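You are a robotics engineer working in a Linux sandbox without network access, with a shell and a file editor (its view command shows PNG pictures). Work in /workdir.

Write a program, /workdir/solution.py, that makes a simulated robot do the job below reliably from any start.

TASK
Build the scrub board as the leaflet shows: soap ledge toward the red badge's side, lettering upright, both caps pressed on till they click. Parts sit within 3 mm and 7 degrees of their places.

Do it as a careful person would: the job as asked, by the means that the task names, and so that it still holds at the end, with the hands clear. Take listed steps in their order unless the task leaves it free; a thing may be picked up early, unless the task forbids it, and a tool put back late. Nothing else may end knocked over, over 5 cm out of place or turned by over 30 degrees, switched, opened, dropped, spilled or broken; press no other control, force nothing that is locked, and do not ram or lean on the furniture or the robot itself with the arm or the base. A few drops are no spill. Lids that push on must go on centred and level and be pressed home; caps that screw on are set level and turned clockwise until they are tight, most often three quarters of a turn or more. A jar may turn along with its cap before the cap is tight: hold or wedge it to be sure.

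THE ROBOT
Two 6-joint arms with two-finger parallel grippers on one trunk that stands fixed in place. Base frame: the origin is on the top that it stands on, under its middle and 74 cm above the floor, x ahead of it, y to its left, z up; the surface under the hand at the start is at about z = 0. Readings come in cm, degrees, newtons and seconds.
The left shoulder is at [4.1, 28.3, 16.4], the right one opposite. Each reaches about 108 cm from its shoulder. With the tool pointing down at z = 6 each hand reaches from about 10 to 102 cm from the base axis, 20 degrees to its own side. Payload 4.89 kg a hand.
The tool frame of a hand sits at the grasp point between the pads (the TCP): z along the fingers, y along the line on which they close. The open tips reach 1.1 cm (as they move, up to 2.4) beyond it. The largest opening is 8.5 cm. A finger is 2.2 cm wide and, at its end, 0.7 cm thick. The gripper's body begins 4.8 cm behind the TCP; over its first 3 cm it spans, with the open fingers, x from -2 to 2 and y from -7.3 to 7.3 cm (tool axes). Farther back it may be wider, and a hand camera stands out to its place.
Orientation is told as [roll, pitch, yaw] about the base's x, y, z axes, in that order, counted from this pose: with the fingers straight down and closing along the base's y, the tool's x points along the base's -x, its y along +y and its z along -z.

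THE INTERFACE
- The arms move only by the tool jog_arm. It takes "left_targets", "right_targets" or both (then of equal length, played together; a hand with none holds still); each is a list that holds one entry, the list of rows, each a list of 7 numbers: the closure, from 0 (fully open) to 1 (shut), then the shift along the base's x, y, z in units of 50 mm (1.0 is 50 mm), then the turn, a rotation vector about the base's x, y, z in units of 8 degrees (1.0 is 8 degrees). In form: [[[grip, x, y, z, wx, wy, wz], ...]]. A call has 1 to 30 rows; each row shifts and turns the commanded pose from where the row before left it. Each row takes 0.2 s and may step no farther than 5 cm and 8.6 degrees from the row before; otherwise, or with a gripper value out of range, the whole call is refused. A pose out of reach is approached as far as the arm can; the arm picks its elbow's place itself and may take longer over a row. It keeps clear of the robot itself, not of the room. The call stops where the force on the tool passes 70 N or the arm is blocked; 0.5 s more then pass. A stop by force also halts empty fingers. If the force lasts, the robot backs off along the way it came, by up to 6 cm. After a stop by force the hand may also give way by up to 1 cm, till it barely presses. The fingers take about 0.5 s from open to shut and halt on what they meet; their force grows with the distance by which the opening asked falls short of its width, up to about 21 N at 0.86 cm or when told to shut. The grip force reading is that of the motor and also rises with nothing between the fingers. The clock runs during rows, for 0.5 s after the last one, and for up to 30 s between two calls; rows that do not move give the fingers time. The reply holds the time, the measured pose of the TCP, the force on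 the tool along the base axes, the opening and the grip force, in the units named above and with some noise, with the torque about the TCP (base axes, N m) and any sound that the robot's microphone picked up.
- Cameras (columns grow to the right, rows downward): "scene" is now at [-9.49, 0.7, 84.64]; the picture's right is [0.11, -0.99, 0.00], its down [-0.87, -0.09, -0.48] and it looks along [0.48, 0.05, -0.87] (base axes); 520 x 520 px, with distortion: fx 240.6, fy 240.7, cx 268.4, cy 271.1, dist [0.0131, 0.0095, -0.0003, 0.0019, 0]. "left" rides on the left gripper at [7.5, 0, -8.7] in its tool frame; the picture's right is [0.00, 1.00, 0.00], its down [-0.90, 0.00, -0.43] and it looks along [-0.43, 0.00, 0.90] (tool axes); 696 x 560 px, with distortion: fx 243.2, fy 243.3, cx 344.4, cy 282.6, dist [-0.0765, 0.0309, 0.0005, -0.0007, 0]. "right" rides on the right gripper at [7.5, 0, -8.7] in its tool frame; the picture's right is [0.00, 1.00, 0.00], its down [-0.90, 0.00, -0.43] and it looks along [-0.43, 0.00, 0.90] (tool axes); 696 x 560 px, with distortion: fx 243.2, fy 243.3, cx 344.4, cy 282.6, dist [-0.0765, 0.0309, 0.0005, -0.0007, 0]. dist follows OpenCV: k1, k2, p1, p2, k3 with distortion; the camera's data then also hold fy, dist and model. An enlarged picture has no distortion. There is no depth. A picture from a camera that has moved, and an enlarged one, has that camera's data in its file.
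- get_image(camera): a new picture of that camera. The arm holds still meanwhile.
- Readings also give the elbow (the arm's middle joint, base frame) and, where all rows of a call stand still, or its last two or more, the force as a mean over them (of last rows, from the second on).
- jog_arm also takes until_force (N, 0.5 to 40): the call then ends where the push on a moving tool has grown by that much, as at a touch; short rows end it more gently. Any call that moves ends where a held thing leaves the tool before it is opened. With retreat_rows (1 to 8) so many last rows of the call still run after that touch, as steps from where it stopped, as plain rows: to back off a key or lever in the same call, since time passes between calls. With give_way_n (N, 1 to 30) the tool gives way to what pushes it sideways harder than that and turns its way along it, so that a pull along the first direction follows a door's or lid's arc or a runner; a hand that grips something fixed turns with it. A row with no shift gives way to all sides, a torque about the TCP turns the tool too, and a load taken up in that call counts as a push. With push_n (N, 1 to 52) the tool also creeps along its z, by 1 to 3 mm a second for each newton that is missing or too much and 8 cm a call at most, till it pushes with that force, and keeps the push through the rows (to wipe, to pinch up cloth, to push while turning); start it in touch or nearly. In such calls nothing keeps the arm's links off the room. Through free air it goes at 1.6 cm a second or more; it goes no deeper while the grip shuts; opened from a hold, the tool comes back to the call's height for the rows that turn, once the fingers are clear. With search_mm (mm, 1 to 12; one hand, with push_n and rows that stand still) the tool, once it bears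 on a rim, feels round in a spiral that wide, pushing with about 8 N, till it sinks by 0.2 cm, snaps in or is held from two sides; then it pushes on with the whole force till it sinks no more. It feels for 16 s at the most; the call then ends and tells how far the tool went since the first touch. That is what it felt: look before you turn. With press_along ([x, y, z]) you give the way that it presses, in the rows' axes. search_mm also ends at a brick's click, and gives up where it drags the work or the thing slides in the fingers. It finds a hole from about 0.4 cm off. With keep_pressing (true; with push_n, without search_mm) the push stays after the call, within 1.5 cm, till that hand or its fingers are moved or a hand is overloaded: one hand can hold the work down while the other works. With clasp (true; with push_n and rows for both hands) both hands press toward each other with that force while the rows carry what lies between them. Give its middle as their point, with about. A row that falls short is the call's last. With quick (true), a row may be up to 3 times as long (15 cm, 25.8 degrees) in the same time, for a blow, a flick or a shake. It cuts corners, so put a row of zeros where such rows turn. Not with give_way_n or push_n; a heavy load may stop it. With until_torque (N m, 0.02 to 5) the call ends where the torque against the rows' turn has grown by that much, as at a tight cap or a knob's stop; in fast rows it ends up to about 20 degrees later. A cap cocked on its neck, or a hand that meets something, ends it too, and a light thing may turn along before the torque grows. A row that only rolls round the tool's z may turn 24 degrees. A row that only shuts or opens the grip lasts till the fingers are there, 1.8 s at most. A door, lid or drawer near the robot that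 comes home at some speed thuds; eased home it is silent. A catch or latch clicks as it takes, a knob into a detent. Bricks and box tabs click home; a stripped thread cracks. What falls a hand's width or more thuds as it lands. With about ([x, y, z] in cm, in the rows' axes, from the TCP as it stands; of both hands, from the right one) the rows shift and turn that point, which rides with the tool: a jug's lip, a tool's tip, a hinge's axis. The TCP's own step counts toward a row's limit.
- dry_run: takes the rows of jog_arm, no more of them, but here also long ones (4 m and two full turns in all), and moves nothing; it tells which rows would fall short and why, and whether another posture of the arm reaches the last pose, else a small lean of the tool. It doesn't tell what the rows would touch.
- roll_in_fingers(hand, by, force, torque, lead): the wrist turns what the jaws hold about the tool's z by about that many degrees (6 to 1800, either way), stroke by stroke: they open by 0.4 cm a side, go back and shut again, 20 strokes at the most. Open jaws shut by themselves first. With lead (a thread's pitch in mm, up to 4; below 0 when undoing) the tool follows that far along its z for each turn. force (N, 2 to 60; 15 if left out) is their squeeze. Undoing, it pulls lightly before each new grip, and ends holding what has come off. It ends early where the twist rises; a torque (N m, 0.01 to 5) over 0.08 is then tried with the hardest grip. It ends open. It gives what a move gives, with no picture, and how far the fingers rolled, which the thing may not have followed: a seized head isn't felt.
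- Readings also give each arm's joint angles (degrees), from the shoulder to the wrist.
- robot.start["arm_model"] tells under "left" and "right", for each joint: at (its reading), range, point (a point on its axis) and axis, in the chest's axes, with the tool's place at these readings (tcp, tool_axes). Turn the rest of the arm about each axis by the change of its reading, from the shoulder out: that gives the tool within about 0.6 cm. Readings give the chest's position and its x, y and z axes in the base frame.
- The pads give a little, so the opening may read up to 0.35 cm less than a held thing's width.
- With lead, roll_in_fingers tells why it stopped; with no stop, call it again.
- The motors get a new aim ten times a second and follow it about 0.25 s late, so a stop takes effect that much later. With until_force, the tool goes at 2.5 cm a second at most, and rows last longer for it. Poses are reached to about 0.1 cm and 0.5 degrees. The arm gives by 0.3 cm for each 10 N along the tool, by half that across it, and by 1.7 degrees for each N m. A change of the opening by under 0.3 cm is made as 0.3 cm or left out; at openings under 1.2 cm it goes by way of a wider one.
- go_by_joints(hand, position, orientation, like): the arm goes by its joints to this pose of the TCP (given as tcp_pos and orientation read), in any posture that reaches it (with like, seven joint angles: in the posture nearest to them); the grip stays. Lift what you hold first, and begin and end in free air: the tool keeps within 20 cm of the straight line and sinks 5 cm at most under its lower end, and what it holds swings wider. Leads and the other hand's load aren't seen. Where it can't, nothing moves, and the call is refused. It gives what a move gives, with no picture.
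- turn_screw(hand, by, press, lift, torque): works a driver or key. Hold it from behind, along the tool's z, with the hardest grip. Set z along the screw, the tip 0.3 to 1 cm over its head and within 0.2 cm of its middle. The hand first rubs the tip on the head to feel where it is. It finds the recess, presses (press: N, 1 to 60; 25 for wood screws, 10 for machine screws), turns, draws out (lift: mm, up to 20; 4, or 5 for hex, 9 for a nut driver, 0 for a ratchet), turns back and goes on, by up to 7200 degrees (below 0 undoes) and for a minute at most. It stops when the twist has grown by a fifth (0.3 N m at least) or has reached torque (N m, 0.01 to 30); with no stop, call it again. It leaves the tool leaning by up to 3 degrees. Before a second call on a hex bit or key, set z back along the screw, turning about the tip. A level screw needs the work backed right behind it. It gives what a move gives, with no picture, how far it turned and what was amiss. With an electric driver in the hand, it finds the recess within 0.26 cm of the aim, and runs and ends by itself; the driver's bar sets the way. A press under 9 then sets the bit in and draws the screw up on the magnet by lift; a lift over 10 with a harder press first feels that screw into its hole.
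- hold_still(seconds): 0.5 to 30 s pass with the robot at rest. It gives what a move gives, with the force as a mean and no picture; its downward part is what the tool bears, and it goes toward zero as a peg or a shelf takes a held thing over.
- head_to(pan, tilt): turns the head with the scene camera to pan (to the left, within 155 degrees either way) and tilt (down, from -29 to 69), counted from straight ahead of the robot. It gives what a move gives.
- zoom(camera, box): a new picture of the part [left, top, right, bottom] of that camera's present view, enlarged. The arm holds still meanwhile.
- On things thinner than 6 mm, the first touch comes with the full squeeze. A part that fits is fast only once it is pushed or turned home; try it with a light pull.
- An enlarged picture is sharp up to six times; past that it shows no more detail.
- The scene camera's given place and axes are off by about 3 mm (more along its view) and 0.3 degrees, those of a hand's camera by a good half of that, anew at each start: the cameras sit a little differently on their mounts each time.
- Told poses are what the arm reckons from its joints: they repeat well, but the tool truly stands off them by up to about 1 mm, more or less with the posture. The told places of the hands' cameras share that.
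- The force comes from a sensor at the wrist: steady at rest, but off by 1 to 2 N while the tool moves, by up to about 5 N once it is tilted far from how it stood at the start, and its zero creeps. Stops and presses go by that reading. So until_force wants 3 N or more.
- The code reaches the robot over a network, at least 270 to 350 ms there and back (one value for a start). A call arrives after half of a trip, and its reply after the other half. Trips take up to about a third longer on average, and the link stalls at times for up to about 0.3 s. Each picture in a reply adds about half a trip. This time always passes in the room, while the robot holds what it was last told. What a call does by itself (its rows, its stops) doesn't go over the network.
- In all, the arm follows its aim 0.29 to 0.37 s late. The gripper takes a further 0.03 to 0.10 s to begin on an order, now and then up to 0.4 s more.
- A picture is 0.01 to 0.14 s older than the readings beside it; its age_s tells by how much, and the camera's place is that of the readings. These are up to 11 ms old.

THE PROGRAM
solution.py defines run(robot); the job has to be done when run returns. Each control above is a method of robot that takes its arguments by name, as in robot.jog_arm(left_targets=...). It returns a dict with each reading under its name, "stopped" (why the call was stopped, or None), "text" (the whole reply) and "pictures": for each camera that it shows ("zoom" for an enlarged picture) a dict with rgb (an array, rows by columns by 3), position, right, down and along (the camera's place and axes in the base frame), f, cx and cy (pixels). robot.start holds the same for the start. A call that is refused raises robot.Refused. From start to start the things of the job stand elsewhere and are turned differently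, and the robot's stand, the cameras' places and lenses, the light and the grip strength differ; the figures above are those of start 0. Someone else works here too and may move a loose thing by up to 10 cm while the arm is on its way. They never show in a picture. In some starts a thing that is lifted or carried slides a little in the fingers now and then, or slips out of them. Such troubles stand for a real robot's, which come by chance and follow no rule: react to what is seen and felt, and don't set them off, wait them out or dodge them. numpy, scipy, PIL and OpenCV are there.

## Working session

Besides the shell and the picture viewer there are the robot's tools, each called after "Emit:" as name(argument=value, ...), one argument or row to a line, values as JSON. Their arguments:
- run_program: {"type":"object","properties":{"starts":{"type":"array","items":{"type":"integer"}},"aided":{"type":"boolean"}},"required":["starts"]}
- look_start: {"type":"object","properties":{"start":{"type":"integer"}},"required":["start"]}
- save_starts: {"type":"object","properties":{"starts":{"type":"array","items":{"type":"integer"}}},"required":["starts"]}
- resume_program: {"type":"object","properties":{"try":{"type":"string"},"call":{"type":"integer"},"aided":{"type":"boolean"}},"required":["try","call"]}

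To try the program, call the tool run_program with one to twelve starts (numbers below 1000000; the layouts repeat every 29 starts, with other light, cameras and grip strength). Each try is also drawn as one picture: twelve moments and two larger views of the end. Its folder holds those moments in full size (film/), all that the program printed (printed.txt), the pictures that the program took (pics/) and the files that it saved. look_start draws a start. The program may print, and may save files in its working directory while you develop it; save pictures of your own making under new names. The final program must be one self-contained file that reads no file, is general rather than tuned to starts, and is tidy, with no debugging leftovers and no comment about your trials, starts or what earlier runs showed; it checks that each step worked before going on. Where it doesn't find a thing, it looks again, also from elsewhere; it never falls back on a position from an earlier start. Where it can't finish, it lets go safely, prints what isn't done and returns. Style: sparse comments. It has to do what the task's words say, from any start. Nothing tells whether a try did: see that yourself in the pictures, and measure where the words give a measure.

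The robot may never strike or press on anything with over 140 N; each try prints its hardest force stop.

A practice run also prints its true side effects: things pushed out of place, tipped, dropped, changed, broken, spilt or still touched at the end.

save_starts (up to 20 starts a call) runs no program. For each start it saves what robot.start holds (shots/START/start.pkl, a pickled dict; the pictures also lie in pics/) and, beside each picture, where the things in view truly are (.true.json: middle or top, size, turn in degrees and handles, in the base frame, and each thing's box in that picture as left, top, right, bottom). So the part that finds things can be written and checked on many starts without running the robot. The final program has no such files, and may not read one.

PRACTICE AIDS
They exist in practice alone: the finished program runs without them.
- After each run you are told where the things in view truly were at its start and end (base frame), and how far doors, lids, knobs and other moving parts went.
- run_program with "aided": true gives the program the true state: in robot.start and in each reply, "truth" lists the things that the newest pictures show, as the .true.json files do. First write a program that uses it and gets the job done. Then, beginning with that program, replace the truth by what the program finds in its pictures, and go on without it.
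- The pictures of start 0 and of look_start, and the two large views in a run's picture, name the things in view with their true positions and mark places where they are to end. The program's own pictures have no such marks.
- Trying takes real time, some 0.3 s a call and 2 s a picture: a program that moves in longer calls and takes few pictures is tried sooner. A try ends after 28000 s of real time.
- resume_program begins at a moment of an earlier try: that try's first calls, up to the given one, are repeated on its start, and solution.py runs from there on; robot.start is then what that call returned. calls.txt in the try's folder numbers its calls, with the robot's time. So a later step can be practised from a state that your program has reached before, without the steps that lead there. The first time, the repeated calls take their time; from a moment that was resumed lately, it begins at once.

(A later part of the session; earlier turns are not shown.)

```bash
cd /workdir; ls; ls src dev tmp runs; wc -l src/*.py; cat src/a_base.py
```

```text
_m.py
dev
m2.py
meas.py
mont.py
pics
runs
shots
solution.py
src
start0
tab.py
tab2.py
tmp
dev:
lib0.py
v.py

runs:
002_start1
004_start0
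005_start0
006_start0
007_start0
008_start0
009_start100
009_start101
009_start102
009_start103
009_start104
009_start105
009_start106
009_start107
009_start108
009_start109
009_start110
009_start111

src:
a_base.py
b_shapes.py
c_vision.py
d_find.py

tmp:
a.png
b.png
c.png
d.png
s100.png
s101.png
t1.py
t2.py
t3.py
t4.py
t5.py
t6.py
var.png
  222 src/a_base.py
  117 src/b_shapes.py
  173 src/c_vision.py
  210 src/d_find.py
  722 total
"""Builds the scrub board: 4 zinc slats, 3 wooden slats, soap ledge, head panel, crown rail, 2 caps.

Lengths are in cm and angles in degrees. A pose is a 4 x 4 matrix in the base frame.
"""
import functools
import itertools
import math

import cv2
import numpy as np
from scipy.spatial.transform import Rotation

X, Y, Z = np.eye(3)


# ---------------------------------------------------------------- geometry

def unit(v):
    return np.asarray(v, float) / (np.linalg.norm(v) + 1e-12)


def pose(place=(0, 0, 0), axes=None):
    T = np.eye(4)
    T[:3, 3] = place
    if axes is not None:
        T[:3, :3] = axes
    return T


def shift(x=0.0, y=0.0, z=0.0):
    return pose((x, y, z))


def turn(axis, angle):
    return pose(axes=Rotation.from_rotvec(np.asarray(axis, float) * angle, degrees=True).as_matrix())


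def inv(T):
    return pose(-T[:3, :3].T @ T[:3, 3], T[:3, :3].T)


def apply(T, points):
    return np.asarray(points, float) @ T[:3, :3].T + T[:3, 3]


def rotvec(A, B):
    """The turn about the base axes that leads from pose A to pose B."""
    return Rotation.from_matrix(B[:3, :3] @ A[:3, :3].T).as_rotvec(degrees=True)


def angle(u, v):
    return math.degrees(math.acos(np.clip(unit(u) @ unit(v), -1, 1)))


def distance(A, B):
    return float(np.linalg.norm(A[:3, 3] - B[:3, 3]))


def at_height(T, z):
    return pose((T[0, 3], T[1, 3], z), T[:3, :3])


def flat(x, y, z, yaw):
    return shift(x, y, z) @ turn(Z, yaw)


def heading(T):
    return math.degrees(math.atan2(T[1, 0], T[0, 0]))


def axes_from(z, x):
    z = unit(z)
    x = unit(x - z * (x @ z))
    return np.column_stack([x, np.cross(z, x), z])


def box(x0, x1, y0, y1, z0, z1):
    return np.array([sorted((x0, x1)), sorted((y0, y1)), sorted((z0, z1))], float).T


def box_distance(points, boxes):
    """Signed distance of each point from the nearest box."""
    q = np.abs(points[:, None] - boxes.mean(1)) - (boxes[:, 1] - boxes[:, 0]) / 2
    return (np.linalg.norm(np.maximum(q, 0), axis=-1) + np.minimum(q.max(-1), 0)).min(1)


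def box_surface(b, step):
    grids = [np.linspace(lo, hi, max(2, math.ceil((hi - lo) / step) + 1)) for lo, hi in b.T]
    points = np.stack(np.meshgrid(*grids, indexing='ij'), -1).reshape(-1, 3)
    return points[box_distance(points, b[None]) > -1e-6]


def hidden_by(points, eye, boxes, grow):
    """Which points the boxes hide from the eye."""
    d = (eye - points + 1e-9)[:, None]
    t0, t1 = (boxes[:, 0] - grow - points[:, None]) / d, (boxes[:, 1] + grow - points[:, None]) / d
    near, far = np.minimum(t0, t1).max(-1), np.maximum(t0, t1).min(-1)
    return ((near < far) & (far > 0) & (near < 1)).any(1)


def grid(xs, ys, zs):
    return np.stack(np.meshgrid(xs, ys, zs, indexing='ij'), -1).reshape(-1, 3).astype(float)


def straight(A, B, step=4.0, swing=8.0):
    w = rotvec(A, B)
    n = max(1, math.ceil(distance(A, B) / step), math.ceil(np.linalg.norm(w) / swing))
    return [pose(A[:3, 3] + (B - A)[:3, 3] * k / n, turn(w, k / n)[:3, :3] @ A[:3, :3]) for k in range(1, n + 1)]


# ---------------------------------------------------------------- the arms

DOWN = turn(Y, 180)
TRAVEL_Z = 33.5
CEILING_Z = 66.0
FULL_OPENING = 8.5
WRIST_BACK = 24.2


def upright_tool(x, y, z, yaw=0.0):
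    return flat(x, y, z, yaw) @ DOWN


def tip_reach(opening):
    return 2.5 - 1.4 * (max(opening - 2.0, 0) / 6.5) ** 2


def hand_boxes(opening):
    """Boxes that enclose the hand, in its tool frame: fingers first, then body, camera and side box."""
    g, tip = opening / 2, tip_reach(opening)
    boxes = []
    for s in (-1, 1):
        boxes += [box(-1.1, 1.1, s * g, s * (g + 0.7), tip - 3.8, tip),
                  box(-0.9, 0.9, s * (g + 0.6), s * (g + 1.4), tip - 4.4, tip - 0.6),
                  box(-1.95, 1.95, s * g, s * (g + 3.2), -5.0, tip - 4.0),
                  box(-1.5, 1.5, s * (g + 2), s * min(g + 4.8, 7.4), -9.5, tip - 6.0),
                  box(-1.5, 1.5, s * 3, s * 7.1, -9.5, -5.6)]
    return np.array(boxes + [box(-2, 2, -4.3, 4.3, -8, -4.7), box(-3.8, 3.8, -3.8, 3.8, -15, -7.8),
                             box(-5.3, -3, -1.65, 1.65, -12, -8.15), box(3.5, 9.8, -1.3, 1.3, -11.9, -8.1)])


class Arm:
    """One arm with its elbow up: where its links lie for a tool pose, and routes between poses."""

    def __init__(self, name, start):
        self.name = name
        self.side = 1 if name == 'left' else -1
        self.base = np.add(start['arm_model'][name]['point'][0], start['chest position'])
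        self.home = upright_tool(self.base[0] + 32, self.base[1] + 3 * self.side, TRAVEL_Z)
        self.closure = 0.0
        self.held = None
        self.read(start)
        self.aim = self.tool

    def read(self, reply):
        axes = Rotation.from_euler('xyz', reply[self.name + '_orientation'], degrees=True).as_matrix()
        self.tool = pose(reply[self.name + '_tcp_pos'], axes @ DOWN[:3, :3])
        self.opening = reply[self.name + '_grip_width']
        self.force = np.array(reply[self.name + '_contact_force'], float)

    def wrist(self, place, z):
        """The wrist's middle, the normal of the arm's plane and the axis of the second wrist joint."""
        middle = place - WRIST_BACK * z
        v = middle[:2] - self.base[:2]
        radius = np.linalg.norm(v)
        if radius < 15:
            return None
        a = math.atan2(v[1], v[0]) + self.side * math.asin(13.4 / radius)
        normal = np.array([-math.sin(a), math.cos(a), 0])
        axis = np.cross(z, normal)
        return (middle, normal, unit(axis)) if np.linalg.norm(axis) > 0.4 else None

    def twist(self, T):
        wrist = self.wrist(T[:3, 3], T[:3, 2])
        return None if wrist is None else math.degrees(math.atan2(wrist[2] @ -T[:3, 1], wrist[2] @ -T[:3, 0]))

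    def links(self, T):
        """Spheres (x, y, z, radius) along the links from the shoulder out, or None out of reach."""
        wrist = self.wrist(T[:3, 3], T[:3, 2])
        if wrist is None or abs(self.twist(T)) > 171:
            return None
        middle, normal, axis = wrist
        ahead, inward = np.cross(normal, Z), -self.side * normal
        second = middle - 10 * axis
        first = second - 12.7 * inward
        r, h = (first - self.base) @ ahead, first[2] - self.base[2]
        span = math.hypot(r, h)
        if not 12.5 < span < 79.5:
            return None
        a = math.atan2(h, r) + math.acos((span ** 2 + 42.5 ** 2 - 39.2 ** 2) / (85 * span))
        if a > math.radians(170):
            return None
        elbow = self.base + 42.5 * (math.cos(a) * ahead + math.sin(a) * Z)
        chain = [(self.base - 16 * Z, self.base + 2 * Z, 7.0, 4), (self.base, self.base + 15 * inward, 6.2, 4),
                 (self.base + 13.8 * inward, elbow + 13.8 * inward, 5.6, 10), (elbow + 15 * inward, elbow, 6.2, 4),
                 (elbow, first, 4.6, 12), (first - 2 * inward, second, 4.4, 6), (second, middle, 4.4, 4),
                 (middle - 2 * T[:3, 2], middle + 8 * T[:3, 2], 4.2, 5)]
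        return np.vstack([np.column_stack([np.linspace(p, q, n), np.full(n, size)]) for p, q, size, n in chain])

    def route(self, A, B):
        """Poses from A to B round the arm's base, with the last joint kept off its limit."""
        twists = self.twist(A), self.twist(B)
        if None in twists:
            return None
        ends = [T[:3, 3] - self.base for T in (A, B)]
        polar = [np.array([math.hypot(*v[:2]), math.atan2(v[1], v[0]), v[2]]) for v in ends]
        lean = Rotation.align_vectors([B[:3, 2]], [A[:3, 2]])[0].as_rotvec(degrees=True)
        for n in (1, 2, 3, 4, 6, 8, 11, 14, 18, 23, 30, 38, 48, 60):
            path = [A]
            for s in np.arange(1, n + 1) / n:
                r, a, h = polar[0] + s * (polar[1] - polar[0])
                place = self.base + (r * math.cos(a), r * math.sin(a), h)
                z = turn(lean, s)[:3, :3] @ A[:3, 2]
                wrist = self.wrist(place, z)
                if wrist is None:
                    return None
                path.append(pose(place, axes_from(z, -wrist[2])) @ turn(Z, -twists[0] - s * (twists[1] - twists[0])))
                if distance(*path[-2:]) > 4.2 or np.linalg.norm(rotvec(*path[-2:])) > 8.2:
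                    break
            else:
                return path[1:]
        return None
```

```bash
cd /workdir; cat src/b_shapes.py src/c_vision.py
```

```text
# ---------------------------------------------------------------- shapes

def edge(p, q, first, second, sharp=True, step=0.5, least=4):
    """Points along an edge: place, direction, the normals of its two faces, and whether it is sharp."""
    p, q = np.array(p, float), np.array(q, float)
    n = int(np.clip(np.linalg.norm(q - p) / step, least, 24))
    places = p + np.outer((np.arange(n) + 0.5) / n, q - p)
    return np.hstack([places, np.tile([*unit(q - p), *first, *second, sharp], (n, 1))])


def box_edges(boxes):
    edges = []
    for b, k, i, j in itertools.product(boxes, range(3), (0, 1), (0, 1)):
        a, c = (k + 1) % 3, (k + 2) % 3
        p, q = b.copy()
        p[a] = q[a] = b[i, a]
        p[c] = q[c] = b[j, c]
        first, second = np.eye(3)[a] * (2 * i - 1), np.eye(3)[c] * (2 * j - 1)
        e = edge(p, q, first, second)
        beside = [box_distance(e[:, :3] + 0.02 * d, boxes) for d in (first - second, second - first)]
        edges.append(e[np.minimum(*beside) > 0])
    return edges


def painted(x, y, z0, z1):
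    """A rectangle on the upright face at y."""
    corners, normal = grid([-x, x], [y], [z0, z1])[[0, 1, 3, 2]], Y * np.sign(y)
    return np.vstack([edge(p, q, normal, normal) for p, q in zip(corners, np.roll(corners, -1, 0))])


def turned(profile, x=0.0, sharp=False, n=24):
    """Edges of a round body about z, from its outline as (radius, z) going up."""
    edges = []
    slopes = [unit((b[1] - a[1], a[0] - b[0])) for a, b in zip(profile, profile[1:])]
    for a in np.arange(n) * 2 * np.pi / n:
        out, before, after = (np.array([math.cos(t), math.sin(t), 0]) for t in a + np.array([0, -1, 1]) * np.pi / n)
        points = [x * X + r * out + z * Z for r, z in profile]
        for k, (s, c) in enumerate(slopes):
            if s > 0.1:
                edges.append(edge(*points[k:k + 2], s * before + c * Z, s * after + c * Z, False, 0.3, 2))
            if k:
                below = slopes[k - 1][0] * out + slopes[k - 1][1] * Z
                edges.append([[*points[k], *np.cross(Z, out), *below, *(s * out + c * Z), sharp]])
    return np.vstack(edges)


class Shape:
    """Boxes that enclose a thing, and the edges by which it is found. x is its length and z its up."""

    def __init__(self, solid, marks=(), envelope=()):
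        self.solid = np.array(solid).reshape(-1, 2, 3)
        self.boxes = np.array([*solid, *envelope])
        self.edges = np.vstack([*box_edges(self.solid), *marks])
        self.bounds = np.array([self.boxes[:, 0].min(0), self.boxes[:, 1].max(0)])
        self.skin = np.vstack([box_surface(b, 1.0) for b in self.boxes])


def centred(x, y, z):
    return box(-x, x, -y, y, -z, z)


def slat_shape(face, rib):
    return Shape([centred(8, 0.27, 1), centred(7.3, face, 1), centred(7.3, 0.65, rib)])


def frame_shape():
    solid, marks, dowels = [box(-8.12, 8.12, -1.2, 1.2, 1.3, BAR_TOP)], [], []
    for s in (-1, 1):
        solid += [box(s * 8.12, s * 10.21, -1.2, 1.2, 1.25, POST_TOP), box(s * 7.22, s * 10.39, -6.2, 6.2, 0, 1.25)]
        for t in (-1, 1):
            solid += [box(s * 7.41, s * 8.12, t * 0.34, t * 1.2, 1.25, POST_TOP - 0.6),
                      box(s * 7.41, s * 8.12, t * 0.55, t * 1.2, POST_TOP - 0.6, POST_TOP)]
        dowels.append(box(s * DOWEL - 0.5, s * DOWEL + 0.5, -0.5, 0.5, POST_TOP, DOWEL_TOP))
        marks.append(turned([(0.5, POST_TOP), (0.5, DOWEL_TOP - 0.25), (0.33, DOWEL_TOP), (0, DOWEL_TOP)], s * DOWEL))
    return Shape(solid, marks, dowels)


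def panel_shape():
    border = [painted(x, y, -z, z) for y in (-0.6, 0.6) for x, z in ((6.87, 1.8), (6.68, 1.61))]
    return Shape([centred(8, 0.27, 2.2), centred(7.3, 0.6, 2.2)], border)


def rail_shape():
    holes = np.vstack([turned([(0.7, 0.7), (0.6, 0.7), (0, 0.7)], s * DOWEL, True, 16) for s in (-1, 1)])
    return Shape([centred(10.8, 1.5, 0.7)], [holes, holes * np.append(np.tile([1, 1, -1], 4), 1)])


BOARD_TOP, BAR_TOP, POST_TOP, DOWEL_TOP, DOWEL = 0.9, 3.5, 23.55, 26.2, 9.17
CAP_OUTLINE = [(0, -1.05), (1.1, -1.05), (1.1, 0.55), (0.5, 1.05), (0, 1.05)]
PEGS = [box(x - 0.5, x + 0.5, y - 0.4, y + 0.4, BOARD_TOP, 1.8) for x in (-28.1, -16.3) for y in (10, 12)]
SHAPES = {
    'zinc': slat_shape(0.53, 0.68),
    'wood': slat_shape(0.44, 0.5),
    'ledge': Shape([box(-8, 8, -0.27, 0.27, -0.7, 0.65), box(-7.28, 7.28, -2.98, 0.62, -0.7, 0.65),
                    box(-7.28, 7.28, -2.98, -2.6, -0.7, 1.2)]),
    'panel': panel_shape(),
    'rail': rail_shape(),
    'cap': Shape([], [turned(CAP_OUTLINE, n=32)], [centred(1.1, 1.1, 1.05)]),
    'frame': frame_shape(),
    'board': Shape([box(-32, 32, -13.47, 13.47, 0, 0.8)], envelope=[box(-32, 32, -13.5, 13.5, 0.8, BOARD_TOP), *PEGS]),
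    'leaflet': Shape([], [painted(21, -0.01, 0, 30), painted(20.3, -0.01, 0.7, 29.3)], [box(-21, 21, 0, 17, 0, 30)]),
}


class Thing:
    def __init__(self, kind, T):
        self.kind, self.T, self.shape = kind, T, SHAPES[kind]
        self.score = 0.0

    @property
    def place(self):
        return self.T[:3, 3]

    def gap(self, points):
        return box_distance(apply(inv(self.T), points), self.shape.boxes)


# ---------------------------------------------------------------- pictures

CAMERA_DOUBT = np.array([0.2, 0.2, 0.3, 0.2, 0.2, 0.2])


def nudge(change):
    return pose(change[:3], Rotation.from_rotvec(change[3:], degrees=True).as_matrix())


class View:
    """A picture of a hand's camera, with what the robot itself hides in it."""

    def __init__(self, picture, arm, spheres):
        self.rgb = np.asarray(picture['rgb'])
        self.soft = cv2.GaussianBlur(self.rgb.astype(np.float32), (0, 0), 0.6)
        self.told = pose(picture['position'], np.column_stack([picture[k] for k in ('right', 'down', 'along')]))
        self.focal = np.array([picture['f'], picture.get('fy', picture['f'])])
        self.middle = np.array([picture['cx'], picture['cy']])
        self.lens = picture.get('dist', np.zeros(5))
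        self.arm, self.tool, self.hand, self.spheres = arm, arm.tool, hand_boxes(arm.opening)[:-1], spheres
        self.correct()

    def correct(self):
        fix = nudge((self.arm.camera_fix.reshape(2, 3) @ self.tool[:3, :3].T).ravel())
        self.eye, self.axes = self.told[:3, 3] + fix[:3, 3], fix[:3, :3] @ self.told[:3, :3]

    def project(self, points):
        p = (points - self.eye) @ self.axes
        x, y = np.clip(p[:, :2] / np.maximum(p[:, 2:], 0.01), -3, 3).T
        k1, k2, p1, p2, k3 = self.lens
        r = np.minimum(x * x + y * y, 3.5)
        s = 1 + r * (k1 + r * (k2 + r * k3))
        return self.middle + self.focal * np.column_stack([x * s + 2 * p1 * x * y + p2 * (r + 2 * x * x),
                                                           y * s + 2 * p2 * x * y + p1 * (r + 2 * y * y)])

    def sees(self, points, things=()):
        pixels = self.project(points)
        seen = ((pixels > 3) & (pixels < np.array(self.rgb.shape[1::-1]) - 4)).all(1)
        seen &= (points - self.eye) @ self.axes[:, 2] > 1
        for T, boxes in [(self.tool, self.hand)] + [(t.T, t.shape.boxes) for t in things]:
            back = inv(T)
            seen[seen] = ~hidden_by(apply(back, points[seen]), apply(back, self.eye), boxes, 0.03)
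        rays, centres = points[seen] - self.eye, self.spheres[:, :3] - self.eye
        lengths = np.linalg.norm(rays, axis=1, keepdims=True)
        along = rays @ centres.T / lengths
        inside = (centres ** 2).sum(1) - along ** 2 < (self.spheres[:, 3] + 1) ** 2
        seen[seen] = ~((along > 0) & (along < lengths) & inside).any(1)
        return seen


def sample(image, pixels):
    maps = pixels.astype(np.float32).reshape(len(pixels), -1, 2)
    values = cv2.remap(image, maps, None, cv2.INTER_LINEAR, borderMode=cv2.BORDER_REPLICATE)
    return values.reshape(*pixels.shape[:-1], -1)


def visible_edges(thing, view, others):
    e, eye = thing.shape.edges, apply(inv(thing.T), view.eye)
    rays = eye - e[:, :3]
    rays /= np.linalg.norm(rays, axis=1, keepdims=True)
    first, second = (rays * e[:, 6:9]).sum(1) > 0, (rays * e[:, 9:12]).sum(1) > 0
    e = e[((first != second) | (first & (e[:, 12] > 0))) & (np.abs((rays * e[:, 3:6]).sum(1)) < 0.97)]
    e = e[~hidden_by(e[:, :3], eye, thing.shape.solid, -0.02)]
    return e[view.sees(apply(thing.T, e[:, :3]), others)]


def edge_profiles(view, T, edges, reach, camera_reach=0.0):
    """For each edge point: how its pixel moves with the thing and with the camera, how far it may be off,
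    and the picture's slope in steps of a pixel across the edge."""
    points = apply(T, edges[:, :3])
    pixels = view.project(points)
    along = view.project(points + 0.02 * edges[:, 3:6] @ T[:3, :3].T) - pixels
    along /= np.linalg.norm(along, axis=1, keepdims=True) + 1e-12
    across = along[:, ::-1] * (1, -1)
    moves = np.column_stack([((view.project(points + 0.01 * a) - pixels) * across).sum(1) * 100 for a in (X, Y, Z)])
    by_thing, by_camera = (np.hstack([moves @ axes, np.radians(np.cross(points - centre, moves) @ axes)])
                           for centre, axes in ((T[:3, 3], T[:3, :3]), (view.eye, -view.tool[:3, :3])))
    spread = np.clip(np.linalg.norm(np.hstack([by_thing * reach, by_camera * camera_reach]), axis=1), 1.0, 25)
    n = math.ceil(2 * spread.max()) + 2
    spots = pixels[:, None] + np.arange(-n, n + 1)[:, None] * across[:, None]
    profile = sum(sample(view.soft, spots + k * along[:, None]) for k in (-1.2, 0, 1.2)) / 3
    profile /= profile.mean(1, keepdims=True) + 16
    return by_thing, by_camera, spread, np.linalg.norm(profile[:, 2:] - profile[:, :-2], axis=2) / 2


def peaks(slope):
    """The strength of each peak of the slopes, and its offset from their middle."""
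    before, here, after = slope[:, :-2], slope[:, 1:-1], slope[:, 2:]
    strength = np.where((here >= before) & (here > after), here ** 2 / (here ** 2 + 0.035 ** 2), 0)
    fine = 0.5 * (before - after) / np.minimum(before - 2 * here + after, -1e-6) * (strength > 0)
    return strength, np.arange(here.shape[1]) - here.shape[1] // 2 + fine


def balance(edges):
    """Weights by which the few edges across a thing count as much as those along it."""
    along = np.abs(edges[:, 3]) > 0.9
    return np.where(along, 0.5 / (along.mean() + 0.1), 0.5 / (1.1 - along.mean()))


def search(thing, doubt, views, others):
    """Tries all shifts and turns within the doubt, two at a time, and keeps those that meet the most edges."""
    tables = []
    for v in views:
        edges = visible_edges(thing, v, others)
        if len(edges) > 5:
            jacobian, _, spread, slope = edge_profiles(v, thing.T, edges, doubt)
            width = 2 * math.ceil(np.median(spread) / 5) + 1
            near = cv2.dilate(np.float32(peaks(slope)[0]), np.ones((1, width - 2 or 1)))
            near = cv2.GaussianBlur(near, (0, 0), width / 4, sigmaY=0.01)
            tables.append((jacobian * doubt, near * balance(edges)[:, None]))
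    best, steps = np.zeros(6), grid(*[np.linspace(-2, 2, 17)] * 2, [0])[:, :2]
    for pair in ((1, 5), (0, 2), (1, 3), (2, 4), (1, 5), (0, 4)):
        tries = np.tile(best, (len(steps), 1))
        tries[:, pair] = steps
        votes = -0.004 * (tries ** 2).sum(1) * sum(len(j) for j, _ in tables)
        for jacobian, near in tables:
            columns = np.clip(np.rint(jacobian @ tries.T).astype(int) + near.shape[1] // 2, 0, near.shape[1] - 1)
            votes += np.take_along_axis(near, columns, 1).sum(0)
        best = tries[votes.argmax()]
    thing.T = thing.T @ nudge(best * doubt)


def adjust(things, doubts, views, others=(), arms=(), shares=(1, 0.7, 0.5, 0.35, 0.2, 0.1, 0.05, 0)):
    """Moves the things, and the cameras of these arms, till the edges lie on those in the views.
    A doubt tells how far off a thing may be, along and about its own axes."""
    doubt = np.array(list(doubts) + [CAMERA_DOUBT] * len(arms), float)
    change = np.array([np.zeros(6)] * len(things) + [arm.camera_fix for arm in arms])
    starts = [t.T for t in things]
    for k, share in enumerate(shares):
        if k % 3 == 0:
            seen = [(i, v, visible_edges(t, v, [o for o in (*others, *things) if o is not t and o.kind != 'board']))
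                    for i, t in enumerate(things) for v in views]
        rows = []
        for i, v, e in seen:
            if len(e) > 5:
                by_thing, by_camera, spread, slope = edge_profiles(v, things[i].T, e, share * doubt[i],
                                                                   share * CAMERA_DOUBT * (v.arm in arms))
                strength, offset = peaks(slope)
                best = np.arange(len(e)), (strength * np.exp(-0.5 * (offset / spread[:, None]) ** 2)).argmax(1)
                jacobian = np.zeros((len(e), *doubt.shape))
                jacobian[:, i] = by_thing
                if v.arm in arms:
                    jacobian[:, len(things) + arms.index(v.arm)] = by_camera
                rows.append((np.full(len(e), i), balance(e), jacobian.reshape(len(e), -1), spread, offset[best],
                             strength[best]))
        if not rows:
            return
        owner, worth, jacobian, spread, offset, strength = map(np.concatenate, zip(*rows))
        rest = offset
        for tight in (1, 0.6, 0.4):
            weighted = jacobian.T * strength / ((tight * spread) ** 2 + rest ** 2) / 4
            step = np.linalg.solve(weighted @ jacobian + np.diag(doubt.ravel() ** -2),
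                                   weighted @ offset - (change / doubt ** 2).ravel())
            rest = offset - jacobian @ step
        change += step.reshape(-1, 6)
        for t, start, c in zip(things, starts, change):
            t.T = start @ nudge(c)
        for arm, c in zip(arms, change[len(things):]):
            arm.camera_fix = c.copy()
        for v in views if arms else ():
            v.correct()
    for i, t in enumerate(things):
        agreement = (worth * strength * np.exp(-0.5 * (rest / 0.9) ** 2))[owner == i]
        t.score = float(agreement.sum() / (worth[owner == i].sum() + 5))


def fit(kind, T, doubt, views, others=()):
    thing, doubt = Thing(kind, T), np.array(doubt, float)
    search(thing, doubt, views, others)
    adjust([thing], [doubt], views, others, shares=(0.3, 0.2, 0.12, 0.06, 0))
    return thing
```

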